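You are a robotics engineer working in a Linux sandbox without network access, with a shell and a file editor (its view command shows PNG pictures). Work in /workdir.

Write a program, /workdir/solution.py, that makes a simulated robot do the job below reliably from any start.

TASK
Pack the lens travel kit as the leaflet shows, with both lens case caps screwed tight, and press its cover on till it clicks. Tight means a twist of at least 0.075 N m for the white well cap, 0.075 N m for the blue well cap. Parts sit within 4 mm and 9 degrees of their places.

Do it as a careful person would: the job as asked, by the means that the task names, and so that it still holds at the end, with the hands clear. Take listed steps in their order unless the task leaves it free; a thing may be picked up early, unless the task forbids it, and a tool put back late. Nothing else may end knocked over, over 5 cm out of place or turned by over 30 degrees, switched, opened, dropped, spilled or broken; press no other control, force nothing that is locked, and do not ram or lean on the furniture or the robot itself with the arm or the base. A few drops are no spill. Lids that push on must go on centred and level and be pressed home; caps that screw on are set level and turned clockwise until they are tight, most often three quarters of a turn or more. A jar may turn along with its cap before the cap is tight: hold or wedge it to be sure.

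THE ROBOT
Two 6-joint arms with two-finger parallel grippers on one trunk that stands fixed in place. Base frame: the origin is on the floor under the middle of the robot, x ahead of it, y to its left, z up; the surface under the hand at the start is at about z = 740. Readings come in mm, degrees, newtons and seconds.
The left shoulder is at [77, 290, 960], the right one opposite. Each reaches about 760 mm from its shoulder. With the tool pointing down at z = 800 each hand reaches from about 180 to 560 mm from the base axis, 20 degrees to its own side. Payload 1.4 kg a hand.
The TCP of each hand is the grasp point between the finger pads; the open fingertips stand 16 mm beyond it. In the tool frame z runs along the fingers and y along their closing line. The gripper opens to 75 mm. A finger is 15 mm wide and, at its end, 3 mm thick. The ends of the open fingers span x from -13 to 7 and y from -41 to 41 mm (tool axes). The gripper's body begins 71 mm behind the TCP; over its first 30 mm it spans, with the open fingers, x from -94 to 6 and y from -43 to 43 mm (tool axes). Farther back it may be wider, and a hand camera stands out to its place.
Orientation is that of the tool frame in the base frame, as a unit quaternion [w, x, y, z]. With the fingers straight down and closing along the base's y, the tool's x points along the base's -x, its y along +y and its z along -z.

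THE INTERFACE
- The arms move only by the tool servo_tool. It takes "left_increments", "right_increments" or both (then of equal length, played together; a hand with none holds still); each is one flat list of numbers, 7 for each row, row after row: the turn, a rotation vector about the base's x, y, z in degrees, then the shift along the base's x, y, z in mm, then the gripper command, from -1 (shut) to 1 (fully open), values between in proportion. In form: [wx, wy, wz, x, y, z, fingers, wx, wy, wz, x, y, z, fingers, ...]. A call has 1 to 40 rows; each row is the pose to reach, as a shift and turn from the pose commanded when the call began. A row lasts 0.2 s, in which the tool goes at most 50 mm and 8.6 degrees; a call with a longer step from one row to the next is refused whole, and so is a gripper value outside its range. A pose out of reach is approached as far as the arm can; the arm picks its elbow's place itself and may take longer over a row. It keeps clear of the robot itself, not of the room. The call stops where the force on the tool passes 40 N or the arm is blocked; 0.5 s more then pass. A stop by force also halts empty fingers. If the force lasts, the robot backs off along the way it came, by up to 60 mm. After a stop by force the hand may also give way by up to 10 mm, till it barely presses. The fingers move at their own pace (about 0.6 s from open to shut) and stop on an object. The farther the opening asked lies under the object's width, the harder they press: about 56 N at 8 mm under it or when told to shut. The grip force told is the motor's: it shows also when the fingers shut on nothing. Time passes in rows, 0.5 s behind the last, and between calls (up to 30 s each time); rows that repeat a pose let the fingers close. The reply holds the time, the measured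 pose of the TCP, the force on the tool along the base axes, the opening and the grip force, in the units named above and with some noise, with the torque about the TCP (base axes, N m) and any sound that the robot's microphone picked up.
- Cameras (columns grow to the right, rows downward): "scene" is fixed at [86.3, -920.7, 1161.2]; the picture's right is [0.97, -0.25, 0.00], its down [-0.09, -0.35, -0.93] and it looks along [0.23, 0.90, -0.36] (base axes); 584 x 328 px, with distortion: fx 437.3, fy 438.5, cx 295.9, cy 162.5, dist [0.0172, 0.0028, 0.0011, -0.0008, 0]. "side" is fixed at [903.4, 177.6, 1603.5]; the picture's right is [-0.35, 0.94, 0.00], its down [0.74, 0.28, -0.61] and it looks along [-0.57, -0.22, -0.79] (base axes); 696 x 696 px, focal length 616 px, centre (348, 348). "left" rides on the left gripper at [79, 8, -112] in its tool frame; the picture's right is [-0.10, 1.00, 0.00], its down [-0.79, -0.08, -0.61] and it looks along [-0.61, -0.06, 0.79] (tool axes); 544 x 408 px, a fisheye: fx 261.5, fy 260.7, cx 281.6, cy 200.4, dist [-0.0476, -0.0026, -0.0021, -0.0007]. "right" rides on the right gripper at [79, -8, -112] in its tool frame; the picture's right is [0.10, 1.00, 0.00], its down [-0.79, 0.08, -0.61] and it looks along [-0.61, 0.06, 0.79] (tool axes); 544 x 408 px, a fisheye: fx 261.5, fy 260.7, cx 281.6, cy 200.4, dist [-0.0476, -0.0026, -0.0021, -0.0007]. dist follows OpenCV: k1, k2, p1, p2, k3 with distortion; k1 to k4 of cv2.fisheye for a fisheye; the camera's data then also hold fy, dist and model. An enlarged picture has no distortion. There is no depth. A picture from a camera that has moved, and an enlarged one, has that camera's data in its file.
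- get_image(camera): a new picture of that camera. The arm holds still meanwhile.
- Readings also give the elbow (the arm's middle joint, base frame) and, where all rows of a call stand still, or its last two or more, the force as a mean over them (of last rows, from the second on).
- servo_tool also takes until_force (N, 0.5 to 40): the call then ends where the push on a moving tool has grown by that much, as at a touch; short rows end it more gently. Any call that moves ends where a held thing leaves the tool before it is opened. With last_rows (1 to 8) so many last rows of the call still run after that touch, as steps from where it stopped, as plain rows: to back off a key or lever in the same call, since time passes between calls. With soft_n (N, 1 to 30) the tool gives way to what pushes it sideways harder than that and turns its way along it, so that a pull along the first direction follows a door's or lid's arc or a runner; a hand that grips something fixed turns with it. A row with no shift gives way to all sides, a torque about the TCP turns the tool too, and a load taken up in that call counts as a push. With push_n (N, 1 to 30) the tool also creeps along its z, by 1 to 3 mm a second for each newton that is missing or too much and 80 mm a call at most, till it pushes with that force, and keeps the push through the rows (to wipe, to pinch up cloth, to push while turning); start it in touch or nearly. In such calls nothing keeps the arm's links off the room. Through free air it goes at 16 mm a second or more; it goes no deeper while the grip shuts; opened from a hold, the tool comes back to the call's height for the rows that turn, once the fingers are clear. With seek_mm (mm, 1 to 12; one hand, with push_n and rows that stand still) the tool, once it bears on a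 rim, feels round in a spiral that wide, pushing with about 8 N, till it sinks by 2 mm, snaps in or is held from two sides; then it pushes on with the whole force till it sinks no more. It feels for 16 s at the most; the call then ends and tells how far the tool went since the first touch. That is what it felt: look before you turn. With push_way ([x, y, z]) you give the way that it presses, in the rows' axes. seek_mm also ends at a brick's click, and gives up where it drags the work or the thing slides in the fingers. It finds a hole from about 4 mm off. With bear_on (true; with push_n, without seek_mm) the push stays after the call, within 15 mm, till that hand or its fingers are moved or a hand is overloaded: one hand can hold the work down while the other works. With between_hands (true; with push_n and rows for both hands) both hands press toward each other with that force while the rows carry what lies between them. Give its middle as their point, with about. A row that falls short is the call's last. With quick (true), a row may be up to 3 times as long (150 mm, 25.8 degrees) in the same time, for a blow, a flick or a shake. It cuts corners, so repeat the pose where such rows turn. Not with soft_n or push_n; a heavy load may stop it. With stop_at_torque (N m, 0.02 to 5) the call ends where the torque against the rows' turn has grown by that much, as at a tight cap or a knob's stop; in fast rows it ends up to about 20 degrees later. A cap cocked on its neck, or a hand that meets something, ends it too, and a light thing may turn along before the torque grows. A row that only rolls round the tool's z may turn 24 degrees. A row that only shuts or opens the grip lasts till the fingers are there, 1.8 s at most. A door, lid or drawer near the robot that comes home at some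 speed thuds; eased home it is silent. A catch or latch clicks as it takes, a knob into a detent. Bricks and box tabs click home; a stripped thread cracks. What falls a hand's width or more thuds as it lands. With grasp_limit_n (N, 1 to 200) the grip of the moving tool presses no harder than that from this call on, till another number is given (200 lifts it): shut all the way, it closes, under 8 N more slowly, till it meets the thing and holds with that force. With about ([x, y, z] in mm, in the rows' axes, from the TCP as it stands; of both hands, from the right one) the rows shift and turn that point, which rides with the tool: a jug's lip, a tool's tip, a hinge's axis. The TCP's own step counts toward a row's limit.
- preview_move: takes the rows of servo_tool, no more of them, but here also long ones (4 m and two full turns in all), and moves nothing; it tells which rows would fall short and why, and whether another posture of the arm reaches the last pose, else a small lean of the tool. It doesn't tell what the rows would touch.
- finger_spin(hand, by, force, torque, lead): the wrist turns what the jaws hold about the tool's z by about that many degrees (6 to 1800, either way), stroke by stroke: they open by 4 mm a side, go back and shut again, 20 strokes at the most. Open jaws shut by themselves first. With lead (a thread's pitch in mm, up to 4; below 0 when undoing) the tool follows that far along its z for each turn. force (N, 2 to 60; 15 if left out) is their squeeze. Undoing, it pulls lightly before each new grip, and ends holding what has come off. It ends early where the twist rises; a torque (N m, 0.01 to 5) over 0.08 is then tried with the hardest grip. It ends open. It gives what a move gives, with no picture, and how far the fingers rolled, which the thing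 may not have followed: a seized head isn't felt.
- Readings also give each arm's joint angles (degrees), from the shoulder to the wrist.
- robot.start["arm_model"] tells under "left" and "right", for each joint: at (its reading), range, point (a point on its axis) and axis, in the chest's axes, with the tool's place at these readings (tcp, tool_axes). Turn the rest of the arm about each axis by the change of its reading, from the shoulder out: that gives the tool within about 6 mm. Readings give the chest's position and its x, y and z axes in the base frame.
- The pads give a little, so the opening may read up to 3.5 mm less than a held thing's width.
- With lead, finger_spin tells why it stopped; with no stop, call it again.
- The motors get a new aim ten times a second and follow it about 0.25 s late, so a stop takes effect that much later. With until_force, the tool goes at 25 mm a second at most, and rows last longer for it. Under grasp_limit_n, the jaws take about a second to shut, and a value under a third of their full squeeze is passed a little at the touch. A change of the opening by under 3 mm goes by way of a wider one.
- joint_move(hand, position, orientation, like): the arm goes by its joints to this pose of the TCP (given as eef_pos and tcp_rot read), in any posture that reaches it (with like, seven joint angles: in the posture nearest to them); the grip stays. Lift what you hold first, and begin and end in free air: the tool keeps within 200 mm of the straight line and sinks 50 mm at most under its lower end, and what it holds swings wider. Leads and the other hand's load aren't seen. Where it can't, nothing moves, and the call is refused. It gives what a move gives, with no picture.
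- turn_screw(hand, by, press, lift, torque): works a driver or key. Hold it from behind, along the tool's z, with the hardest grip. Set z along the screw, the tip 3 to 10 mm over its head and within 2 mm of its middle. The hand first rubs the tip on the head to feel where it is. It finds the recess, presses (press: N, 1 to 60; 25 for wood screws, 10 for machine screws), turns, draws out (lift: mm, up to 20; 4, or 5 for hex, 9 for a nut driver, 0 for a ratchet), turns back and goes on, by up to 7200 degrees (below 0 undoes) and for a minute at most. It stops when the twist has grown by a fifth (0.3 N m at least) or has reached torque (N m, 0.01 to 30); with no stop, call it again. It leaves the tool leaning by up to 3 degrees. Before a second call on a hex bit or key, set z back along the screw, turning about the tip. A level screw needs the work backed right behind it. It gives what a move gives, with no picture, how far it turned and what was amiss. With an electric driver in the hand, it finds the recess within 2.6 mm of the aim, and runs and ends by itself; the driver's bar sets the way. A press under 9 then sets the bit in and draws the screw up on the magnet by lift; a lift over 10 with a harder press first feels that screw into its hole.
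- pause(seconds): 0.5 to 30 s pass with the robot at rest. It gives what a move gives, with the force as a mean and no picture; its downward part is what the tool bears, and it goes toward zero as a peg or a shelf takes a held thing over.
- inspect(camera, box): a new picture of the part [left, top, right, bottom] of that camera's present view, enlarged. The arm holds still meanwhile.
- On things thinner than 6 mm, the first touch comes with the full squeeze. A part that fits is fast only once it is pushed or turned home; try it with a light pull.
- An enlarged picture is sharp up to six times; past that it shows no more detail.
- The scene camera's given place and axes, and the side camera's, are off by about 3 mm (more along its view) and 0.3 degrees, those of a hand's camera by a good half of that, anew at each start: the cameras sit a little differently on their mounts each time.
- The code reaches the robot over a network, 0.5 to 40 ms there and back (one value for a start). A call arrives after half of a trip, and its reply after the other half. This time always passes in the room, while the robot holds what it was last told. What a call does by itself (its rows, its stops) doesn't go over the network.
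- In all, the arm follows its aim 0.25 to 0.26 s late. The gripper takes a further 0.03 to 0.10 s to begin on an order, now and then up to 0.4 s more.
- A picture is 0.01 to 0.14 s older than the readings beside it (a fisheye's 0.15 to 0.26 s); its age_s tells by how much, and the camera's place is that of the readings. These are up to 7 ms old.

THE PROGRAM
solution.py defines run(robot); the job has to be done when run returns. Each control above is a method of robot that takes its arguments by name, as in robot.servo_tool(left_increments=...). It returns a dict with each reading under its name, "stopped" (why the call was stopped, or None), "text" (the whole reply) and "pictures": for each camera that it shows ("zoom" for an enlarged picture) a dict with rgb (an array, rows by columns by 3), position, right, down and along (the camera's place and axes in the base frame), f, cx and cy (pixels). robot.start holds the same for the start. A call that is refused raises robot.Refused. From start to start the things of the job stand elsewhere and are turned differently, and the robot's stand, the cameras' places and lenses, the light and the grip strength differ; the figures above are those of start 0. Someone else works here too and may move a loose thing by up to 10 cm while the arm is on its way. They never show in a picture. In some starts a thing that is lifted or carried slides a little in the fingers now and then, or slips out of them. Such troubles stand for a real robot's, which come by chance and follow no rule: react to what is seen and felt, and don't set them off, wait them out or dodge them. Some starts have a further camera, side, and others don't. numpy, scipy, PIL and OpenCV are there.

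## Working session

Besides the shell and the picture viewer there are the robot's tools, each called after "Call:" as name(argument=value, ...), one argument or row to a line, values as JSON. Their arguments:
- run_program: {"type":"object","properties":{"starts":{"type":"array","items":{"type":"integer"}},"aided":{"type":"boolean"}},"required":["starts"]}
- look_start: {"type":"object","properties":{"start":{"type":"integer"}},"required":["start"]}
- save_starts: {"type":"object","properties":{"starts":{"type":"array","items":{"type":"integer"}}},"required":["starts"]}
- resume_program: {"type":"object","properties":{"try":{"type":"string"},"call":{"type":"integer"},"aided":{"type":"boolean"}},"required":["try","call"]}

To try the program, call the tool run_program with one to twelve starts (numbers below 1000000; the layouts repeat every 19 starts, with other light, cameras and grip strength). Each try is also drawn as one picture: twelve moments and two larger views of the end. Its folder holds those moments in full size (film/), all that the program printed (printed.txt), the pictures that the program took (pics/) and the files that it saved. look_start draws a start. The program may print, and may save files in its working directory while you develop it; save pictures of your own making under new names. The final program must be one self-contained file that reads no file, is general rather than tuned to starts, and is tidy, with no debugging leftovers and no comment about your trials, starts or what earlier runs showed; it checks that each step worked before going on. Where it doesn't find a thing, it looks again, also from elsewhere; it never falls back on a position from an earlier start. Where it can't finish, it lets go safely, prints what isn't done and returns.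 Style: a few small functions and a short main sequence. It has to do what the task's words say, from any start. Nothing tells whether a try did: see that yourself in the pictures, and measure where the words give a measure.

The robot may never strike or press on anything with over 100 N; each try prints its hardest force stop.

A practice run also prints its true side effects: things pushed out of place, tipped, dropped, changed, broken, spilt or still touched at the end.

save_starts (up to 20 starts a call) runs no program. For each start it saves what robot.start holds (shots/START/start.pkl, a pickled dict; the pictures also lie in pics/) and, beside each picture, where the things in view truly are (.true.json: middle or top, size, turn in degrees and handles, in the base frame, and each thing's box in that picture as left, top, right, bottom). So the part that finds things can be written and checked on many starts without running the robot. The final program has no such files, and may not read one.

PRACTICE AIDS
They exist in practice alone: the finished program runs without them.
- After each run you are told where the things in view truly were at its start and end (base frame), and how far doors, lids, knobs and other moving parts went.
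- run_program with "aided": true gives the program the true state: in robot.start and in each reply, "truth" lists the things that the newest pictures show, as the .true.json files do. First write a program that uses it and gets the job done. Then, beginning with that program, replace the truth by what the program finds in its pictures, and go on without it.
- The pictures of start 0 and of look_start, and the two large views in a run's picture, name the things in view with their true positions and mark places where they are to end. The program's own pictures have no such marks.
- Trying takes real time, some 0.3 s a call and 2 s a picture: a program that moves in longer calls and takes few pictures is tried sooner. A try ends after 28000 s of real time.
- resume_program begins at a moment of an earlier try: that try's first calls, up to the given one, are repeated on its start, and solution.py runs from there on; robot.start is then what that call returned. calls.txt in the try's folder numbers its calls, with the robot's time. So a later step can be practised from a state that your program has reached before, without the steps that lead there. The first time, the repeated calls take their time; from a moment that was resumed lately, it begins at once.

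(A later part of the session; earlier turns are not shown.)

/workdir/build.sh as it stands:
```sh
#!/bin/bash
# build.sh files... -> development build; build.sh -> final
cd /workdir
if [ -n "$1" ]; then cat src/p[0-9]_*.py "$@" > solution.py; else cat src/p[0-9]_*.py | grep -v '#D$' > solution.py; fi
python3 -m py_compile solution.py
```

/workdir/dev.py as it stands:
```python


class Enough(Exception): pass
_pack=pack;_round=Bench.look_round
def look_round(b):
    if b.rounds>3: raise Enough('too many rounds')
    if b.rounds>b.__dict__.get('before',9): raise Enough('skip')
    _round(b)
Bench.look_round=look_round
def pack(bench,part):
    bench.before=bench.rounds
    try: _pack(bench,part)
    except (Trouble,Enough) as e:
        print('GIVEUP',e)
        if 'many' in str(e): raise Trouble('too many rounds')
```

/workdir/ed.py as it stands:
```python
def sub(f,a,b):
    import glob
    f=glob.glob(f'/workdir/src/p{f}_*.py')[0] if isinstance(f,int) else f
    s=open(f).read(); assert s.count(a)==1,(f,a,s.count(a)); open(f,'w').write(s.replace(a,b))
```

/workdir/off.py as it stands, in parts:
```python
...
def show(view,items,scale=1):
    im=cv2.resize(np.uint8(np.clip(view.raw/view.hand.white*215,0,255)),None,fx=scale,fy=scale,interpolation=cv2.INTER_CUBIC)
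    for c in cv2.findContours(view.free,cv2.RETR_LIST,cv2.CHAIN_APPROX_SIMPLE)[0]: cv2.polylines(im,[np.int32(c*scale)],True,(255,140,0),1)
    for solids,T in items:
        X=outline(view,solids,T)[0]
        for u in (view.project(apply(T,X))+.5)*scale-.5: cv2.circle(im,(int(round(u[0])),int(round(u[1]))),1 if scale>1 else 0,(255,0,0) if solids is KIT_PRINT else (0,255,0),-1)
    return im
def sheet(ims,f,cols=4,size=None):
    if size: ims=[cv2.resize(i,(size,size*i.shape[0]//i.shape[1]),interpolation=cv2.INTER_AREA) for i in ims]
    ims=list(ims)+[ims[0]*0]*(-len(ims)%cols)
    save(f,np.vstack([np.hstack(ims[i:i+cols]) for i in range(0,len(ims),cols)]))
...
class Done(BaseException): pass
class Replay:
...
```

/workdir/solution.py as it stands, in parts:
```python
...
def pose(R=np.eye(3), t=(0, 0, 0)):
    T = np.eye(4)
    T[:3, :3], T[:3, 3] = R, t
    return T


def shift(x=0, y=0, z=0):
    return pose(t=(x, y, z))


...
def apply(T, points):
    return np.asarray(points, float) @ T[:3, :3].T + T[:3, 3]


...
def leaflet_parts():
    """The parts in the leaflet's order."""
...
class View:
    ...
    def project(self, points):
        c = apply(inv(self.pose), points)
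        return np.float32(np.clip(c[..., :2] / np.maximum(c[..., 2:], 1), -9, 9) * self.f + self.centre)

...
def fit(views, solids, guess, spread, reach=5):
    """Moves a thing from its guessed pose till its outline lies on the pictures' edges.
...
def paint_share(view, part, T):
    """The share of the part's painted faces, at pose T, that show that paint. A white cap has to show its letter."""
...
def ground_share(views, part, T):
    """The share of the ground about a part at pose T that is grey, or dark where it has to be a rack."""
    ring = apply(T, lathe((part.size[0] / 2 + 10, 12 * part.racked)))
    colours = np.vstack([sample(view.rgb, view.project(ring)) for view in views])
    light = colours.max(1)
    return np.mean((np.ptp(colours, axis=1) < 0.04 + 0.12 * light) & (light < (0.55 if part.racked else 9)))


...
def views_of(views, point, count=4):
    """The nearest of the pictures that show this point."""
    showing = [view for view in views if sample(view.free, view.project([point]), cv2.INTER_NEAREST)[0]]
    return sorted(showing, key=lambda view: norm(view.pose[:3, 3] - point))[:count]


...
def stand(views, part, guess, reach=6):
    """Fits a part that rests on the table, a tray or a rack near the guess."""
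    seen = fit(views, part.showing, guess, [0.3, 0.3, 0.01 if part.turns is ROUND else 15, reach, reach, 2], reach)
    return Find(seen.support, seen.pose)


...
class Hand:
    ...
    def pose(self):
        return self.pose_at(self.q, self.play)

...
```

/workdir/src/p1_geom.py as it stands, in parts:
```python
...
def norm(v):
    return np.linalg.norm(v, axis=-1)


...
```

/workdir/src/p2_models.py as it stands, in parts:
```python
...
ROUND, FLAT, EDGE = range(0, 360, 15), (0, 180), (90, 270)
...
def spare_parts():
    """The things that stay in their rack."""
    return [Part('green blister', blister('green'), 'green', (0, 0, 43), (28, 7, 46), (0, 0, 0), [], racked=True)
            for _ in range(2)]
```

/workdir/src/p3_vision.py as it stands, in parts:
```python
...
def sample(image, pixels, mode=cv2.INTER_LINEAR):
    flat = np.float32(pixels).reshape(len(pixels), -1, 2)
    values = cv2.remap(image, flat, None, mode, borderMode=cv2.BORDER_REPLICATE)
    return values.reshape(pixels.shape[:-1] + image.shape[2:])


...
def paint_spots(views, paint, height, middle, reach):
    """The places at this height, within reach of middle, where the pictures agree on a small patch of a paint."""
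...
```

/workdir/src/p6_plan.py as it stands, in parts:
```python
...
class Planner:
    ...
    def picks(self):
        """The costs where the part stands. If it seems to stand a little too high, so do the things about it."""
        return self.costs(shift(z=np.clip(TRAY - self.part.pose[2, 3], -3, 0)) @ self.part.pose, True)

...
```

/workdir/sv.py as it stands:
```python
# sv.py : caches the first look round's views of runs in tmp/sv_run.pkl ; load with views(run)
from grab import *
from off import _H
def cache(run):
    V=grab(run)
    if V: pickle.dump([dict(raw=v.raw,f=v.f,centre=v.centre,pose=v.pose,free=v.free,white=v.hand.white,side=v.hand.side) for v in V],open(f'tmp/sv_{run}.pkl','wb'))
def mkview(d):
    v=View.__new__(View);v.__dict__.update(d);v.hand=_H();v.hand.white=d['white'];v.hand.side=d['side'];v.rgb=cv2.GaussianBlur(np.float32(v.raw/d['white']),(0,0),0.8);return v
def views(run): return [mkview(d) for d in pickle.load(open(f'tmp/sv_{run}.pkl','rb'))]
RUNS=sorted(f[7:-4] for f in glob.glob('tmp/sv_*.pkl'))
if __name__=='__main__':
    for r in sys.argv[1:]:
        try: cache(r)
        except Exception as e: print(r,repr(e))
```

```bash
cd /workdir && cat grab.py; cat > sv2.py <<'EOF'
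# caches the first look round's views (new runs) in tmp/sv_run.pkl, kit pose in tmp/kit_run.pkl
from rp import *
def cache(run):
    s=open(f'runs/{run}/solution.py').read().split('import pickle, traceback')[0];G={};exec(compile(s,'sol','exec'),G);R=Replay(run);G['REC']=R
    def search(V,p):
        b=sys._getframe(1).f_locals['self'];pickle.dump(b.kit.pose,open(f'tmp/kit_{run}.pkl','wb'))
        pickle.dump([dict(raw=v.raw,f=v.f,centre=v.centre,pose=v.pose,free=v.free,white=v.hand.white,side=v.hand.side,tool=v.tool,gap=v.gap) for v in V],open(f'tmp/sv_{run}.pkl','wb'));raise Done()
    G['search']=search
    try:
        with contextlib.redirect_stdout(io.StringIO()): G['run'](R)
    except Done: pass
for r in sys.argv[1:]: cache(r)
EOF
export OMP_NUM_THREADS=1; python3 sv2.py 036_start36 035_start74 035_start66 & python3 sv2.py 034_start55 036_start29 036_start17; wait
cat > q.py <<'EOF'
from sv import *
A=leaflet_parts();ims=[]
for run,p,x in(('036_start36',A[16],(824,-244,740)),('035_start74',A[16],(824,-244,740)),('034_start55',A[16],(824,-244,740))):
    V=views(run);T=shift(*x);near=views_of(V,apply(T,p.core),5);T=stand(near[:4],p,T).pose
    for v in near:
        im=show(v,[(p.showing,T)],1);u=v.project([apply(T,[0,0,35])])[0].astype(int);im=cv2.copyMakeBorder(im,60,60,60,60,0)[u[1]:u[1]+120,u[0]:u[0]+120];ims.append(cv2.resize(im,(300,300),interpolation=cv2.INTER_CUBIC))
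        print(run,v.pose[:3,3].round(),'%.2f %.2f %.2f'%(fit([v],p.showing,T,[.3,.3,1,1,1,.5],3).support,paint_share(v,p,T),ground_share([v],p,T)))
    ims+=[ims[0]*0]*(5-len(near))
sheet(ims,'tmp/s.png',5)
EOF
python3 q.py; sed -n '1,/find tray/p' runs/035_start66/printed.txt | grep find | cut -c1-90
```

```text
from rp import *
np.set_printoptions(precision=2,suppress=True,linewidth=170)
def grab(run):
    s=open(f'runs/{run}/solution.py').read().split('import pickle, traceback')[0];G={};exec(compile(s,'sol','exec'),G);R=G['REC']=Replay(run);V=[]
    def s2(views,*a): V.extend(views);raise Done()
    G['search']=s2
    try:
        with contextlib.redirect_stdout(io.StringIO()): G['run'](R)
    except Done: return V
if __name__=='__main__':
  for run,c in(('021_start1',(385,-373)),('021_start3',(425,-320)),('021_start12',(530,-320))):
    V=grab(run);V=[v for v in V if v.hand.side=='right'];o=[]
    for h in(6,10,14,18):
      for w in(316,320,324):
        S=[(block((w,w-80,0),(w,w-80,h),bevel=5),'dark')];f=fit(V,S,shift(*c,740),[.3,.3,3,10,10,1],10);f=fit(V,S,f.pose,[.3,.3,3,10,10,1],3);o.append((f.support,h,w,f.pose[:3,3],heading(f.pose)))
    for x in sorted(o,key=lambda x:-x[0])[:3]: print(run,'%.2f'%x[0],*x[1:4],'%.1f'%x[4])
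036_start36 [ 428. -378.  993.] 0.48 0.79 0.83
036_start36 [ 336. -258. 1017.] 0.54 0.70 0.88
036_start36 [ 354.  179. 1014.] 0.00 0.00 0.92
036_start36 [ 396.  262. 1010.] 0.11 0.00 0.88
035_start74 [ 430. -380.  991.] 0.66 0.82 0.83
035_start74 [ 334. -255. 1016.] 0.63 0.76 0.88
035_start74 [ 355.  181. 1016.] 0.00 0.00 0.85
035_start74 [ 394.  261. 1011.] 0.12 0.00 0.77
034_start55 [ 430. -381.  992.] 0.78 0.79 0.83
034_start55 [ 334. -259. 1018.] 0.66 0.73 0.85
034_start55 [ 352.  183. 1015.] 0.00 0.00 0.90
034_start55 [ 391.  264. 1008.] 0.16 0.00 0.81
  find cover 0.86 [538. 213. 742.] 0.81 [538. 213. 742.]
  find lens case 0.77 [ 303. -358.  739.] 0.30 [388. 125. 750.] 0.26 [ 355. -381.  741.] 0
  find solution bottle 0.81 [ 607. -522.  740.]
  find saline bottle 0.77 [324. -18. 739.]
  find cleaner bottle 0.79 [ 751. -476.  740.]
  find tweezers tube 0.86 [ 526. -382.  748.]
  find mirror 0.72 [ 527. -302.  745.] 0.22 [ 367. -366.  746.]
  find drops bottle 0.77 [ 501. -201.  740.] 0.25 [256. 393. 747.]
  find wipes 0.77 [ 792. -350.  740.] 0.37 [ 754. -476.  746.] 0.27 [654. 560. 741.]
  find wand 0.92 [ 527. -447.  747.]
  find blue blister 0.65 [405. 130. 745.] 0.60 [354. 176. 745.] 0.58 [411. 306. 745.] 0.57
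  find purple blister 0.81 [353. 132. 745.] 0.71 [359. 308. 745.] 0.66 [410. 262. 744.] 0.
  find green blister 0.57 [407. 174. 745.] 0.56 [356. 220. 745.]
  find white cap 0.80 [ 377. -196.  739.] 0.40 [ 304. -337.  744.]
  find blue cap 0.40 [ 299. -381.  743.]
  find tray 0.91 [-0.   -0.    0.91 -0.02 -3.41  0.  ]
```

View /workdir/tmp/s.png

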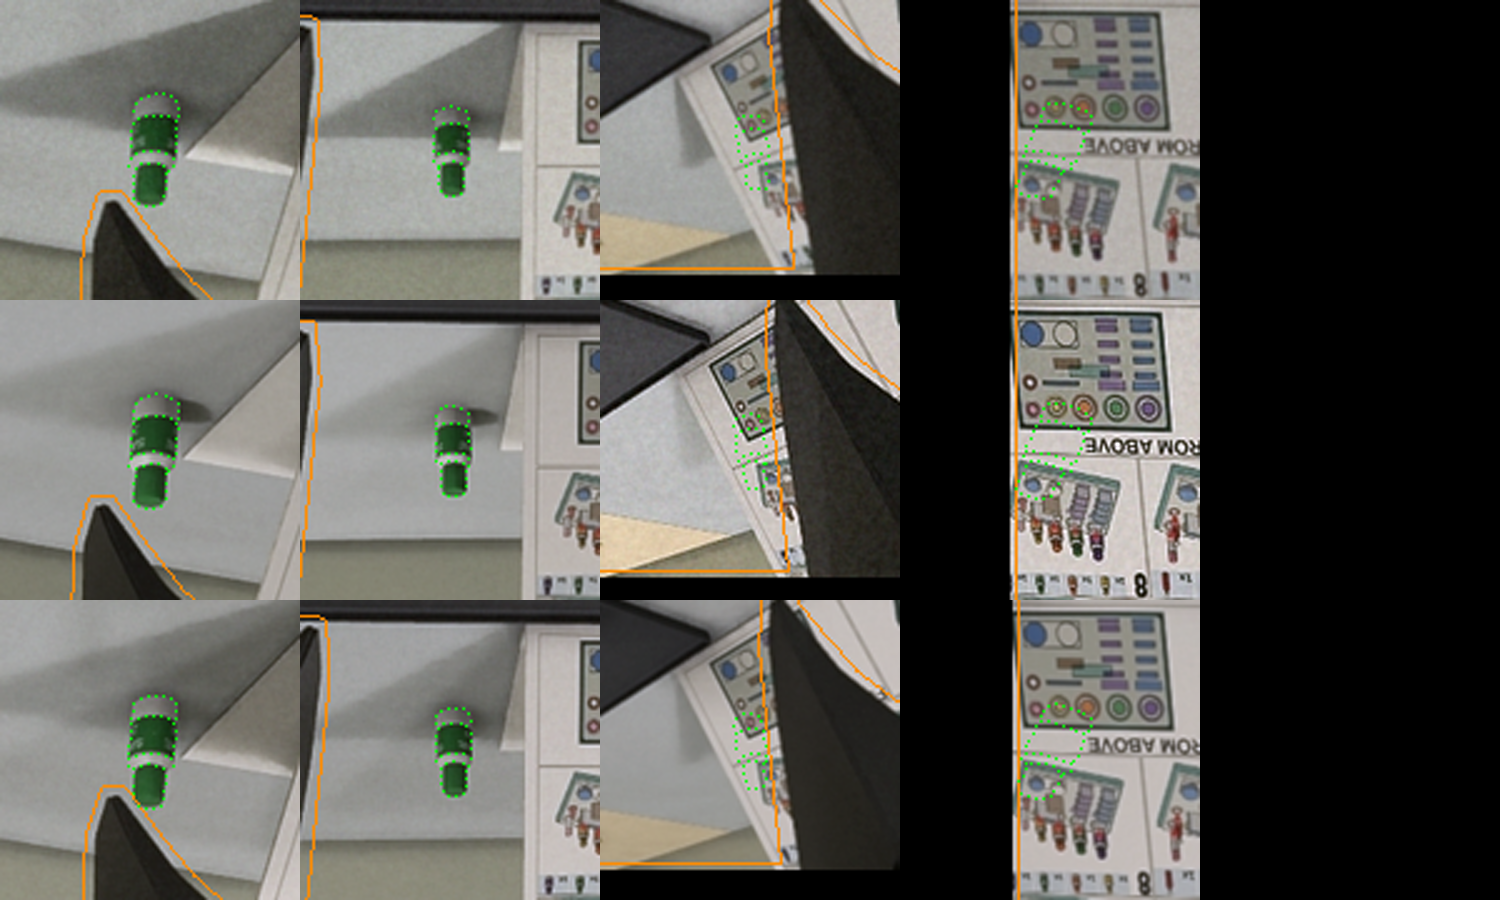

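```bash
cd /workdir && grep "find blue cap" runs/035_start66/printed.txt | cut -c1-100; python3 - <<'EOF'
from ed import sub
sub(3,'''    showing = [view for view in views if sample(view.free, view.project([point]), cv2.INTER_NEAREST)[0]]
''','''    showing = [view for view in views if norm(view.pose[:3, 3] - point) < 620
               and sample(view.free, view.project([point]), cv2.INTER_NEAREST)[0]]
''')
EOF
cat > q.py <<'EOF'
from sv import *
import re
A=leaflet_parts();ims=[]
x=[float(a) for a in re.findall(r'\[(.*?)\]',[l for l in open('runs/035_start66/printed.txt') if 'find blue cap' in l][1])[0].split()]
for run,p,x in(('035_start66',A[2],x),):
    V=views(run);T=shift(*x);near=views_of(V,apply(T,p.core),5);T=stand(near[:4],p,T).pose
    print(paint_spots(V,'blue',752,(515,-30),(350,600))[:20].round()[:,:2].tolist())
    for v in near:
        im=show(v,[(p.showing,T)],1);u=v.project([apply(T,[0,0,5])])[0].astype(int);im=cv2.copyMakeBorder(im,60,60,60,60,0)[u[1]:u[1]+120,u[0]:u[0]+120];ims.append(cv2.resize(im,(300,300),interpolation=cv2.INTER_CUBIC))
        print(run,v.pose[:3,3].round(),'%.2f %.2f %.2f'%(fit([v],p.showing,T,[.3,.3,1,1,1,.5],3).support,paint_share(v,p,T),ground_share([v],p,T)))
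    ims+=[ims[0]*0]*(5-len(near))
sheet(ims,'tmp/s.png',5)
for x in range(860,150,-50): print(x,*[len(views_of(V,np.array([x,y,770]),9)) for y in range(550,-650,-50)])
EOF
python3 q.py
```

```text
  find blue cap 0.40 [ 299. -381.  743.]
  find blue cap 0.95 [ 379. -382.  745.] 0.41 [ 301. -382.  742.]
[[302.0, -380.0], [375.0, -372.0], [420.0, 300.0], [582.0, -48.0], [410.0, 132.0], [368.0, 168.0], [680.0, -232.0], [368.0, 260.0], [558.0, -298.0], [535.0, -322.0], [698.0, -68.0], [558.0, 20.0], [580.0, -310.0], [372.0, 235.0], [578.0, -338.0], [532.0, -278.0], [555.0, -258.0], [410.0, 182.0], [730.0, -130.0], [675.0, -162.0]]
035_start66 [ 349. -474. 1030.] 1.00 0.88 0.81
035_start66 [ 336. -257. 1015.] 1.00 0.87 0.85
035_start66 [ 226. -418. 1058.] 0.97 0.90 1.00
035_start66 [ 198. -327. 1054.] 1.00 0.90 1.00
035_start66 [ 355.  177. 1016.] 1.00 0.98 0.73
860 1 1 2 1 2 2 1 1 2 2 3 4 4 3 2 2 2 2 2 2 2 2 2 2
810 1 1 2 2 2 2 2 1 2 3 4 4 4 4 2 2 2 2 2 2 2 3 3 2
760 2 1 2 2 2 2 3 2 2 4 4 4 4 3 3 3 2 2 2 2 4 3 3 3
710 2 1 2 2 2 3 3 2 4 3 4 4 4 3 4 3 4 3 1 4 5 5 3 3
660 2 1 3 3 2 3 2 3 4 4 4 4 3 4 4 3 4 4 2 5 5 5 3 2
610 1 2 3 3 3 3 2 3 4 4 4 4 4 3 3 5 5 4 2 4 5 5 3 2
560 1 2 4 4 5 3 2 4 5 7 7 7 3 3 4 5 5 5 5 5 5 5 2 1
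510 1 1 3 4 4 3 2 4 6 7 7 6 5 4 5 4 5 4 5 5 5 4 1 1
460 1 1 2 4 5 4 3 5 6 6 5 4 5 4 5 4 4 4 4 4 3 3 1 2
410 2 1 2 4 4 3 4 2 4 5 5 3 4 5 5 5 5 5 5 4 3 3 2 2
360 2 2 2 4 5 5 4 4 4 4 4 4 4 5 5 5 5 5 4 2 3 3 2 2
310 1 1 2 4 4 4 4 5 5 5 5 5 5 4 3 4 4 4 3 2 2 3 1 1
260 1 1 1 2 4 4 4 5 3 3 3 4 4 4 4 3 4 4 3 2 2 2 1 1
210 1 1 1 1 2 2 3 3 2 3 3 3 3 3 2 2 2 3 3 2 2 2 1 1
160 1 1 1 1 2 2 2 1 2 2 2 3 3 2 2 2 1 1 2 2 1 1 1 1
```

View /workdir/tmp/s.png

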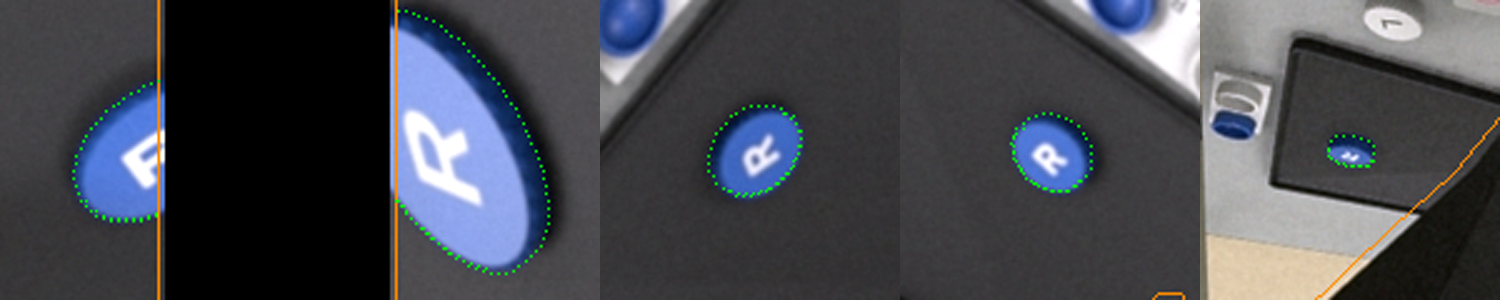

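```bash
cd /workdir && python3 - <<'EOF'
from ed import sub
sub(3,'''    yaws = (-90,) if part.turns is ROUND or part.racked else range(0, 360 // len(part.turns), 20)
''','''    yaws = (-90,) if part.racked else (0, 60, 120) if part.turns is ROUND else range(0, 360 // len(part.turns), 20)
''')
sub(3,"abs(x) < (length - width) / 2 + 2]","abs(x) < length / 2 - width / 4]")
sub(6,"(-1, 1), (10, 13, 15, 18), FLAT)","(-1, 1), (10, 13, 15, 18, 23), FLAT)")
sub(6,'''            sweeps.append((picks[tuple(index)] + cost + 10 * np.exp(-clear[:-1] / 5).sum(), grip, stroke))''','''            cost += 10 * np.exp(-clear[:-1] / 5).sum() + (slope / 15) ** 6
            sweeps.append((picks[tuple(index)] + cost, grip, stroke))''')
EOF
cat > t11.py <<'EOF'
from sv import *
A=leaflet_parts()+spare_parts();P={p.name:p for p in A}
for run in [r for r in RUNS if r>'021'][int(sys.argv[1])::2]:
    V=views(run);o=[]
    for p in P.values():
        n=sum(q.name==p.name for q in A);F=[]
        for f in search(V,p):
            if all(norm((f.pose-g.pose)[:2,3])>15 for g in F):F.append(f)
        S=[int(100*f.score) for f in F]+[0]*5;o.append('%s %d/%d'%(p.name[:4],S[n-1],S[n]))
    print(run[-7:],*o)
EOF
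export OMP_NUM_THREADS=1; time (python3 t11.py 0 & python3 t11.py 1; wait)
```

```text
_start0 lens 75/38 whit 93/16 blue 89/38 blue 61/41 purp 66/37 mirr 71/31 wipe 85/35 twee 88/0 wand 92/0 solu 84/0 sali 83/0 clea 88/21 drop 93/23 cove 94/19 gree 57/28
start12 lens 84/25 whit 81/36 blue 94/41 blue 55/34 purp 61/25 mirr 72/15 wipe 95/34 twee 90/13 wand 90/1 solu 89/11 sali 81/0 clea 95/21 drop 82/3 cove 86/14 gree 62/36
_start3 lens 82/26 whit 86/16 blue 94/40 blue 61/34 purp 52/0 mirr 69/28 wipe 91/34 twee 88/11 wand 87/1 solu 82/0 sali 69/0 clea 89/24 drop 80/22 cove 94/19 gree 54/14
start55 lens 77/25 whit 93/33 blue 94/39 blue 56/42 purp 57/25 mirr 67/20 wipe 84/29 twee 86/0 wand 89/0 solu 89/11 sali 65/5 clea 94/18 drop 92/7 cove 84/3 gree 60/36
start74 lens 73/27 whit 86/19 blue 92/39 blue 56/37 purp 56/25 mirr 63/19 wipe 79/27 twee 83/0 wand 84/0 solu 83/12 sali 60/9 clea 90/2 drop 90/17 cove 78/5 gree 57/20
start29 lens 75/32 whit 87/35 blue 73/39 blue 51/46 purp 55/27 mirr 69/26 wipe 93/40 twee 91/0 wand 88/31 solu 85/10 sali 67/6 clea 80/1 drop 92/17 cove 88/0 gree 52/0
_start1 lens 77/19 whit 83/23 blue 82/39 blue 50/45 purp 53/39 mirr 66/39 wipe 91/34 twee 86/0 wand 86/3 solu 83/11 sali 75/0 clea 83/3 drop 92/13 cove 96/14 gree 59/21
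_start2 lens 80/22 whit 84/42 blue 95/40 blue 61/46 purp 61/46 mirr 69/0 wipe 93/35 twee 82/0 wand 92/0 solu 83/0 sali 76/0 clea 82/27 drop 87/16 cove 89/19 gree 48/0
_start7 lens 76/25 whit 84/15 blue 93/42 blue 51/40 purp 53/2 mirr 65/31 wipe 90/30 twee 91/20 wand 87/0 solu 86/9 sali 75/0 clea 87/26 drop 92/18 cove 91/15 gree 68/8
start66 lens 77/30 whit 78/60 blue 93/40 blue 57/41 purp 47/11 mirr 71/21 wipe 77/33 twee 86/0 wand 92/17 solu 80/0 sali 77/0 clea 77/22 drop 76/25 cove 85/16 gree 55/9
start17 lens 76/25 whit 93/26 blue 94/37 blue 54/43 purp 57/26 mirr 66/28 wipe 81/31 twee 89/12 wand 88/5 solu 93/15 sali 78/6 clea 93/19 drop 91/9 cove 88/3 gree 58/36
start36 lens 70/21 whit 88/19 blue 89/38 blue 57/36 purp 52/25 mirr 59/0 wipe 83/28 twee 80/12 wand 84/28 solu 82/8 sali 41/0 clea 91/27 drop 87/23 cove 80/16 gree 51/0
real	4m26.020s
user	8m15.315s
sys	0m0.628s
```

```bash
cd /workdir; ls -d runs/02[1-6]_* runs/03[1456]_* | wc -l; grep -c "gap " runs/02[1-6]_*/printed.txt runs/03[1456]_*/printed.txt | awk -F: '{s+=$2} END {print s}'; grep -n -i -E "left the tool|thud|slipped|NOTE" runs/02[1-9]_*/printed.txt runs/03*/printed.txt | cut -c1-260; grep -n "not where" runs/03[456]*/printed.txt | cut -c1-120
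```

```text
62
1202
runs/022_start11/printed.txt:51:    self.note(self.robot.servo_tool(**{self.side + '_increments': np.ravel(rows).tolist()}, **options))
runs/027_start10/printed.txt:49:NOTE kit [544.96  32.14] errors [  0.31   0.14  -1.2   -2.21   1.03   2.     0.02  -0.48   0.18 -10.9    1.39  -1.34   0.    -0.03   0.76   0.87   0.35   0.96   0.12   0.15  -0.09   0.62   1.01]
runs/027_start10/printed.txt:63:NOTE before [([810.0, -287.0, 775.0], 0)] tip [ 818.43 -284.11  805.65] e 25.45603094048008 tilt 75.2151259804809
runs/027_start10/printed.txt:66:NOTE after [([812.0, -288.0, 775.0], 2)]
runs/027_start10/printed.txt:115:NOTE before [([811.0, -288.0, 775.0], 0)] tip [ 817.65 -284.32  809.91] e 26.644109108684997 tilt 74.82438225799345
runs/027_start10/printed.txt:118:NOTE after [([815.0, -291.0, 775.0], 0)]
runs/027_start17/printed.txt:49:NOTE kit [553.48  24.08] errors [-0.09  0.18 -0.17  1.8   0.16 -3.14 -0.01 -0.44 -0.05  8.4   2.69 -0.17  0.09 -0.07 -1.19  0.72 -0.59  0.29  0.13  0.15 -0.07  0.63  1.02]
runs/027_start17/printed.txt:63:NOTE before [([821.0, -241.0, 775.0], 0)] tip [ 827.46 -245.04  804.26] e 26.543211506383614 tilt 71.6020270306501
runs/027_start17/printed.txt:66:NOTE after [([821.0, -242.0, 775.0], 1)]
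runs/027_start17/printed.txt:105:NOTE before [([635.0, -321.0, 779.0], 0)] tip [ 641.67 -322.72  799.47] e 90.3250724320492 tilt 45.43068267229893
runs/027_start17/printed.txt:108:NOTE after [([635.0, -321.0, 779.0], 0)]
runs/027_start29/printed.txt:49:NOTE kit [545.54  31.63] errors [  0.29   0.24  -1.39  -2.25   1.07   2.    -0.01  -0.38   0.17 -10.87   0.85  -0.96  -0.14  -0.01   0.76   1.28   0.32  -1.16   0.12   0.16  -0.09   0.61   1.06]
runs/027_start29/printed.txt:62:NOTE before [([810.0, -287.0, 775.0], 0)] tip [ 815.94 -286.52  806.69] e 26.299504219359104 tilt 75.09362522814531
runs/027_start29/printed.txt:65:NOTE after [([811.0, -288.0, 775.0], 1)]
runs/027_start29/printed.txt:111:NOTE before [([811.0, -288.0, 775.0], 0)] tip [ 816.1  -286.84  805.27] e 26.19594163613801 tilt 75.2359218145596
runs/027_start29/printed.txt:114:NOTE after [([817.0, -292.0, 775.0], 0)]
runs/027_start36/printed.txt:78:NOTE kit [553.71  23.58] errors [-0.1   0.17  0.14  1.7   0.08 -3.18 -0.12 -0.64 -0.05  9.03  2.83 -0.13  0.18 -0.04 -1.23  1.17 -0.55 -0.41  0.12  0.15 -0.07  0.59  1.08]
runs/027_start36/printed.txt:95:NOTE before [([821.0, -241.0, 775.0], 0)] tip [ 825.66 -244.53  808.76] e 28.58252142187258 tilt 71.22711919108315
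runs/027_start36/printed.txt:98:NOTE after [([821.0, -241.0, 775.0], 0)]
runs/027_start36/printed.txt:137:NOTE before [([632.0, -322.0, 779.0], 0)] tip [ 639.21 -324.91  800.79] e 90.68671374191265 tilt 45.358931600003785
runs/027_start36/printed.txt:140:NOTE after [([632.0, -322.0, 779.0], 0)]
runs/029_start10/printed.txt:78:NOTE kit [544.78  32.2 ] errors [  0.33   0.13  -0.94  -2.34   0.94   1.99  -0.02  -0.57   0.19 -10.56   0.98  -0.51   0.02  -0.02   0.74   1.03   0.41   1.35   0.12   0.15  -0.11   0.55   1.03]
runs/029_start10/printed.txt:95:NOTE before [([810.0, -287.0, 775.0], 0)] tip [ 823.72 -284.71  794.81] e 24.553893054007336 tilt 76.75636592497784
runs/029_start10/printed.txt:98:NOTE after [([821.0, -291.0, 775.0], 0)]
runs/029_start17/printed.txt:49:NOTE kit [553.45  23.66] errors [-0.08  0.21 -0.14  1.83  0.07 -3.08 -0.1  -0.53 -0.05  8.77  2.39 -0.56  0.13 -0.07 -1.11  0.92 -0.76 -0.19  0.12  0.15 -0.08  0.59  1.08]
runs/029_start17/printed.txt:63:NOTE before [([821.0, -241.0, 775.0], 0)] tip [ 828.73 -246.15  799.16] e 27.001586774348592 tilt 69.85567937874188
runs/029_start17/printed.txt:66:NOTE after [([827.0, -225.0, 776.0], 34)]
runs/029_start17/printed.txt:68:NOTE lifted [([823.0, -225.0, 785.0], 33)] 17.6
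runs/029_start17/printed.txt:70:NOTE flown [([638.0, -319.0, 862.0], 6)] 17.6
runs/029_start17/printed.txt:72:NOTE down [([645.0, -324.0, 779.0], 0)]
runs/029_start29/printed.txt:49:NOTE kit [545.09  31.73] errors [  0.3    0.17  -1.14  -2.32   1.01   2.01   0.    -0.44   0.17 -10.41   0.87  -1.07  -0.12   0.     0.7    1.35   0.53  -0.34   0.12   0.15  -0.1    0.58   1.06]
runs/029_start29/printed.txt:109:NOTE before [([810.0, -287.0, 775.0], 0)] tip [ 822.56 -284.98  796.05] e 20.056669625660398 tilt 75.51688684398266
runs/029_start29/printed.txt:112:NOTE after [([815.0, -277.0, 775.0], 0)]
runs/034_start58/printed.txt:81:   TEXT 123 servo_tool ['heard: thud']
runs/034_start58/printed.txt:85:The white cap: it slipped out of the fingers.
runs/035_start72/printed.txt:570:   TEXT 855 servo_tool ['stopped in row 7 (left hand): the held thing left the tool; the commanded pose is now the measured one']
runs/035_start72/printed.txt:571:The cover: the left arm was stopped: stopped in row 7 (left hand): the held thing left the tool; the commanded pose is now the measured one.
runs/034_start54/printed.txt:74:The white cap: it is not where it was.
runs/034_start58/printed.txt:340:The mirror: it is not where it was.
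runs/034_start58/printed.txt:372:The wipes: it is not where it was.
runs/035_start72/printed.txt:128:The blue cap: it is not where it was.
```

```bash
cd /workdir && ./build.sh dev.py rec.py && rm -rf bak/src_037 && cp -r src bak/src_037 && cat smoke.py | head -30
```

```text
# smoke.py layouts : runs solution.py against a kinematic echo with stubbed vision
from t9 import *
import io,contextlib
time.sleep=lambda s:None
class Echo:
    Refused=Replay.Refused
    def __init__(s,st):
        s.start=s.r=pickle.load(open(f'shots/{st}/start.pkl','rb'));s.T={k:read_pose(s.r,k) for k in('left','right')};s.M={k:inv(s.T[k])@camera_pose(s.start['pictures'][k]) for k in s.T};s.n=0;s.t=0;s.turned=0;s.pics=0
    def inspect(s,camera,box):
        assert 0<=box[0]<box[2]<=544 and 0<=box[1]<box[3]<=408,box
        s.n+=1;s.pics+=1;C=s.T[camera]@s.M[camera]
        return dict(pictures=dict(zoom=dict(rgb=np.full((64,64,3),170,np.uint8),f=60,cx=32,cy=32,position=C[:3,3],right=C[:3,0],down=C[:3,1],along=C[:3,2])))
    def pause(s,**k): s.n+=1;s.t+=.5;return s.r
    def servo_tool(s,**k):
        s.r=dict(s.r,stopped=None,text='',heard='snap');s.n+=1
        for side in s.T:
            if side+'_increments' in k:
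                R=np.reshape(k[side+'_increments'],(-1,7));P=[s.T[side]]+[changed(s.T[side],r[:6]) for r in R];s.t+=.5+.2*len(R)
                D=np.array([change(a,b) for a,b in zip(P,P[1:])]);assert norm(D[:,:3]).max()<8.6 and norm(D[:,3:]).max()<50 and 0<len(R)<=40 and abs(R[:,6]).max()<=1,(norm(D[:,:3]).max(),len(R))
                base=np.array([60,300 if side=='left' else -300,960]);lw=min(leeway(joints(base,T)) for T in P)
                if lw<-1: print('LEEWAY',s.n,side,lw,min((joints(base,T) for T in P),key=leeway).round(),file=sys.stderr)
                if 'stop_at_torque' in k:
                    for i,d in enumerate(D):
                        s.turned-=d[2]
                        if s.turned>=275: P=P[:i+2];s.r['stopped']='torque';break
                s.T[side]=T=P[-1];x,y,z,w=Rotation.from_matrix(T[:3,:3]).as_quat();s.r[side+'_eef_pos']=T[:3,3].tolist();s.r[side+'_tcp_rot']=[w,x,y,z]
                s.r[side+'_finger_gap']=(R[-1,6]+1)*37.5 or s.width-1
        return s.r
for st in map(int,sys.argv[1:]):
    G={};exec(compile(open('solution.py').read().split('import pickle, traceback')[0],'solution.py','exec'),G);E=G['REC']=Echo(st);b0=bench(st)
```

Call:
run_program(
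  starts=[199,200,201,202,203,204,205,206,207,208,209,210],
)

```text
start 199: the program ran to its end; ended at 1347 s after 873 calls; force stops 0; side effects: none; picture: runs/037_start199/film.png
truly, at the start (base frame, mm): travel kit base middle [473.0, -55.0, 752.0], turned -169.0 degrees; blue lens blister middle [400.0, 304.0, 769.0], turned -92.0 degrees; purple lens blister middle [398.0, 260.0, 769.0], turned -92.0 degrees; purple lens blister middle [397.0, 216.0, 769.0], turned -92.0 degrees; blue lens blister middle [394.0, 128.0, 769.0], turned -92.0 degrees; purple lens blister middle [348.0, 306.0, 769.0], turned -92.0 degrees; blue lens blister middle [347.0, 262.0, 769.0], turned -92.0 degrees; blue lens blister middle [343.0, 174.0, 769.0], turned -92.0 degrees; purple lens blister middle [342.0, 130.0, 769.0], turned -92.0 degrees; sealed solution bottle middle [594.0, -522.0, 775.0], turned 53.0 degrees; sealed saline bottle middle [312.0, -20.0, 775.0], turned 87.0 degrees; sealed cleaner bottle middle [738.0, -477.0, 775.0], turned 109.0 degrees; sealed drops bottle middle [488.0, -203.0, 770.0], turned 101.0 degrees; tweezers tube middle [515.0, -383.0, 779.0], turned -90.0 degrees; lens wand middle [515.0, -448.0, 774.0], turned -90.0 degrees; pocket mirror middle [515.0, -303.0, 778.0], turned -90.0 degrees
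truly, at the end (base frame, mm): travel kit base middle [473.0, -52.0, 752.0], turned -168.0 degrees; blue lens blister middle [547.0, -20.0, 770.0], turned -168.0 degrees; purple lens blister middle [495.0, -11.0, 770.0], turned -169.0 degrees; purple lens blister middle [491.0, 9.0, 770.0], turned -168.0 degrees; blue lens blister middle [551.0, -40.0, 770.0], turned -168.0 degrees; purple lens blister middle [499.0, -30.0, 770.0], turned -169.0 degrees; blue lens blister middle [542.0, -1.0, 770.0], turned -168.0 degrees; blue lens blister middle [538.0, 19.0, 770.0], turned -168.0 degrees; purple lens blister middle [503.0, -49.0, 770.0], turned -168.0 degrees; sealed solution bottle middle [560.0, -82.0, 781.0], turned 95.0 degrees; sealed saline bottle middle [516.0, -92.0, 781.0], turned -7.0 degrees; sealed cleaner bottle middle [472.0, -101.0, 781.0], turned -163.0 degrees; sealed drops bottle middle [431.0, -110.0, 776.0], turned 113.0 degrees; tweezers tube middle [399.0, -120.0, 779.0], turned -35.0 degrees; lens wand middle [392.0, -85.0, 774.0], turned -18.0 degrees; pocket mirror middle [435.0, -77.0, 778.0], turned -168.0 degrees

















































































































































































































































































































































































































































































































































































































































































































































































































































































































































































































































































































































































































































































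





















































































































































































































































































































































































































































































































































































































































































































































































































































































































































































































































































































































































































































































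calls 873 real 2542 cpu 338

start 200: the program ran to its end; ended at 1385 s after 886 calls; force stops 0; side effects: none; picture: runs/037_start200/film.png
truly, at the start (base frame, mm): travel kit base middle [540.0, 28.0, 752.0], turned -97.0 degrees; blue lens blister middle [459.0, 388.0, 769.0], turned -91.0 degrees; purple lens blister middle [458.0, 344.0, 769.0], turned -91.0 degrees; purple lens blister middle [458.0, 300.0, 769.0], turned -91.0 degrees; blue lens blister middle [457.0, 212.0, 769.0], turned -91.0 degrees; purple lens blister middle [407.0, 389.0, 769.0], turned -91.0 degrees; blue lens blister middle [406.0, 345.0, 769.0], turned -91.0 degrees; blue lens blister middle [405.0, 257.0, 769.0], turned -91.0 degrees; purple lens blister middle [405.0, 213.0, 769.0], turned -91.0 degrees; sealed solution bottle middle [388.0, -327.0, 779.0], turned -70.0 degrees; sealed saline bottle middle [400.0, -461.0, 775.0], turned 124.0 degrees; sealed cleaner bottle middle [810.0, -287.0, 775.0], turned 73.0 degrees; sealed drops bottle middle [470.0, -353.0, 774.0], turned 83.0 degrees; tweezers tube middle [565.0, -283.0, 779.0], turned -90.0 degrees; lens wand middle [565.0, -348.0, 774.0], turned -90.0 degrees; pocket mirror middle [565.0, -203.0, 778.0], turned -90.0 degrees
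truly, at the end (base frame, mm): travel kit base middle [524.0, 29.0, 752.0], turned -95.0 degrees; blue lens blister middle [515.0, 108.0, 770.0], turned -95.0 degrees; purple lens blister middle [490.0, 62.0, 770.0], turned -95.0 degrees; purple lens blister middle [510.0, 61.0, 770.0], turned -95.0 degrees; blue lens blister middle [475.0, 112.0, 770.0], turned -95.0 degrees; purple lens blister middle [470.0, 64.0, 770.0], turned -95.0 degrees; blue lens blister middle [495.0, 110.0, 770.0], turned -95.0 degrees; blue lens blister middle [535.0, 106.0, 770.0], turned -95.0 degrees; purple lens blister middle [531.0, 59.0, 770.0], turned -95.0 degrees; sealed solution bottle middle [579.0, 103.0, 781.0], turned 46.0 degrees; sealed saline bottle middle [575.0, 58.0, 781.0], turned -106.0 degrees; sealed cleaner bottle middle [571.0, 13.0, 781.0], turned 143.0 degrees; sealed drops bottle middle [568.0, -27.0, 776.0], turned 32.0 degrees; tweezers tube middle [568.0, -61.0, 779.0], turned -64.0 degrees; lens wand middle [532.0, -59.0, 774.0], turned -64.0 degrees; pocket mirror middle [537.0, -14.0, 778.0], turned -95.0 degrees

































































































































































































































































































































































































































































































































































































































































































































































































































































































































































































































































































































































































































































































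





































































































































































































































































































































































































































































































































































































































































































































































































































































































































































































































































































































































































































































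calls 886 real 2570 cpu 262

start 201: the program ran to its end; ended at 1288 s after 816 calls; force stops 0; side effects: none; picture: runs/037_start201/film.png
truly, at the start (base frame, mm): travel kit base middle [388.0, 41.0, 752.0], turned 103.0 degrees; blue lens blister middle [307.0, 426.0, 769.0], turned -89.0 degrees; purple lens blister middle [308.0, 382.0, 769.0], turned -89.0 degrees; purple lens blister middle [309.0, 338.0, 769.0], turned -89.0 degrees; blue lens blister middle [311.0, 250.0, 769.0], turned -89.0 degrees; purple lens blister middle [255.0, 424.0, 769.0], turned -89.0 degrees; blue lens blister middle [256.0, 380.0, 769.0], turned -89.0 degrees; blue lens blister middle [258.0, 293.0, 769.0], turned -89.0 degrees; purple lens blister middle [259.0, 249.0, 769.0], turned -89.0 degrees; sealed solution bottle middle [623.0, -217.0, 775.0], turned -49.0 degrees; sealed saline bottle middle [464.0, -409.0, 775.0], turned -164.0 degrees; sealed cleaner bottle middle [329.0, -131.0, 779.0], turned 26.0 degrees; sealed drops bottle middle [313.0, -286.0, 774.0], turned 44.0 degrees; tweezers tube middle [415.0, -233.0, 779.0], turned -90.0 degrees; lens wand middle [415.0, -298.0, 774.0], turned -90.0 degrees; pocket mirror middle [415.0, -153.0, 778.0], turned -90.0 degrees
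truly, at the end (base frame, mm): travel kit base middle [383.0, 39.0, 752.0], turned 102.0 degrees; blue lens blister middle [415.0, -33.0, 770.0], turned 102.0 degrees; purple lens blister middle [405.0, 14.0, 770.0], turned 102.0 degrees; purple lens blister middle [425.0, 18.0, 770.0], turned 103.0 degrees; blue lens blister middle [435.0, -29.0, 770.0], turned 102.0 degrees; purple lens blister middle [385.0, 9.0, 770.0], turned 102.0 degrees; blue lens blister middle [396.0, -38.0, 770.0], turned 102.0 degrees; blue lens blister middle [455.0, -25.0, 770.0], turned 102.0 degrees; purple lens blister middle [444.0, 22.0, 770.0], turned 102.0 degrees; sealed solution bottle middle [353.0, -48.0, 781.0], turned 54.0 degrees; sealed saline bottle middle [343.0, -4.0, 781.0], turned 149.0 degrees; sealed cleaner bottle middle [333.0, 40.0, 781.0], turned 39.0 degrees; sealed drops bottle middle [325.0, 79.0, 776.0], turned 146.0 degrees; tweezers tube middle [314.0, 111.0, 779.0], turned 131.0 degrees; lens wand middle [349.0, 119.0, 774.0], turned 43.0 degrees; pocket mirror middle [359.0, 76.0, 778.0], turned 102.0 degrees






































































































































































































































































































































































































































































































































































































































































































































































































































































































































































































































































































































































































































































































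
































































































































































































































































































































































































































































































































































































































































































































































































































































































































































































































































































































































































































































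calls 816 real 2409 cpu 241

start 202: the program ran to its end; ended at 1504 s after 957 calls; force stops 0; side effects: none; picture: runs/037_start202/film.png
truly, at the start (base frame, mm): travel kit base middle [526.0, -25.0, 752.0], turned -119.0 degrees; blue lens blister middle [449.0, 343.0, 769.0], turned -86.0 degrees; purple lens blister middle [451.0, 299.0, 769.0], turned -86.0 degrees; purple lens blister middle [454.0, 255.0, 769.0], turned -86.0 degrees; blue lens blister middle [460.0, 168.0, 769.0], turned -86.0 degrees; purple lens blister middle [397.0, 340.0, 769.0], turned -86.0 degrees; blue lens blister middle [399.0, 296.0, 769.0], turned -86.0 degrees; blue lens blister middle [405.0, 208.0, 769.0], turned -86.0 degrees; purple lens blister middle [408.0, 164.0, 769.0], turned -86.0 degrees; sealed solution bottle middle [483.0, -257.0, 779.0], turned 41.0 degrees; sealed saline bottle middle [666.0, -309.0, 779.0], turned -163.0 degrees; sealed cleaner bottle middle [467.0, -362.0, 779.0], turned 41.0 degrees; sealed drops bottle middle [635.0, -189.0, 770.0], turned -80.0 degrees; tweezers tube middle [565.0, -333.0, 779.0], turned -90.0 degrees; lens wand middle [565.0, -398.0, 774.0], turned -90.0 degrees; pocket mirror middle [565.0, -253.0, 778.0], turned -90.0 degrees
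truly, at the end (base frame, mm): travel kit base middle [515.0, -20.0, 752.0], turned -118.0 degrees; blue lens blister middle [556.0, 46.0, 770.0], turned -118.0 degrees; purple lens blister middle [498.0, 23.0, 770.0], turned -118.0 degrees; purple lens blister middle [515.0, 13.0, 770.0], turned -118.0 degrees; blue lens blister middle [538.0, 55.0, 770.0], turned -118.0 degrees; purple lens blister middle [480.0, 33.0, 770.0], turned -118.0 degrees; blue lens blister middle [503.0, 74.0, 770.0], turned -118.0 degrees; blue lens blister middle [520.0, 65.0, 770.0], turned -118.0 degrees; purple lens blister middle [533.0, 4.0, 770.0], turned -118.0 degrees; sealed solution bottle middle [595.0, 26.0, 781.0], turned 13.0 degrees; sealed saline bottle middle [573.0, -13.0, 781.0], turned -131.0 degrees; sealed cleaner bottle middle [552.0, -54.0, 781.0], turned 12.0 degrees; sealed drops bottle middle [534.0, -88.0, 776.0], turned -32.0 degrees; tweezers tube middle [520.0, -121.0, 779.0], turned -72.0 degrees; lens wand middle [489.0, -104.0, 774.0], turned -28.0 degrees; pocket mirror middle [510.0, -65.0, 778.0], turned -118.0 degrees
























































































































































































































































































































































































































































































































































































































































































































































































































































































































































































































































































































































































































































































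














































































































































































































































































































































































































































































































































































































































































































































































































































































































































































































































































































































































































































































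calls 957 real 2719 cpu 228

start 203: the program ran to its end; ended at 1368 s after 892 calls; force stops 0; side effects: none; picture: runs/037_start203/film.png
truly, at the start (base frame, mm): travel kit base middle [540.0, -18.0, 752.0], turned 168.0 degrees; blue lens blister middle [463.0, 335.0, 769.0], turned -90.0 degrees; purple lens blister middle [463.0, 291.0, 769.0], turned -90.0 degrees; purple lens blister middle [463.0, 247.0, 769.0], turned -90.0 degrees; blue lens blister middle [463.0, 159.0, 769.0], turned -90.0 degrees; purple lens blister middle [411.0, 335.0, 769.0], turned -90.0 degrees; blue lens blister middle [411.0, 291.0, 769.0], turned -90.0 degrees; blue lens blister middle [411.0, 203.0, 769.0], turned -90.0 degrees; purple lens blister middle [411.0, 159.0, 769.0], turned -90.0 degrees; sealed solution bottle middle [601.0, -317.0, 779.0], turned 38.0 degrees; sealed saline bottle middle [422.0, -341.0, 779.0], turned -55.0 degrees; sealed cleaner bottle middle [728.0, -350.0, 775.0], turned 53.0 degrees; sealed drops bottle middle [430.0, -154.0, 770.0], turned -66.0 degrees; tweezers tube middle [538.0, -351.0, 779.0], turned -88.0 degrees; lens wand middle [541.0, -416.0, 774.0], turned -88.0 degrees; pocket mirror middle [536.0, -271.0, 778.0], turned -88.0 degrees
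truly, at the end (base frame, mm): travel kit base middle [539.0, -21.0, 752.0], turned 166.0 degrees; blue lens blister middle [628.0, 15.0, 770.0], turned 166.0 degrees; purple lens blister middle [577.0, 6.0, 770.0], turned 166.0 degrees; purple lens blister middle [582.0, 26.0, 770.0], turned 166.0 degrees; blue lens blister middle [619.0, -24.0, 770.0], turned 166.0 degrees; purple lens blister middle [572.0, -13.0, 770.0], turned 166.0 degrees; blue lens blister middle [624.0, -5.0, 770.0], turned 166.0 degrees; blue lens blister middle [614.0, -44.0, 770.0], turned 167.0 degrees; purple lens blister middle [567.0, -32.0, 770.0], turned 166.0 degrees; sealed solution bottle middle [603.0, -86.0, 781.0], turned 55.0 degrees; sealed saline bottle middle [559.0, -75.0, 781.0], turned 36.0 degrees; sealed cleaner bottle middle [516.0, -64.0, 781.0], turned 130.0 degrees; sealed drops bottle middle [476.0, -56.0, 776.0], turned -170.0 degrees; tweezers tube middle [443.0, -52.0, 779.0], turned -42.0 degrees; lens wand middle [451.0, -16.0, 774.0], turned -41.0 degrees; pocket mirror middle [494.0, -27.0, 778.0], turned 165.0 degrees


























































































































































































































































































































































































































































































































































































































































































































































































































































































































































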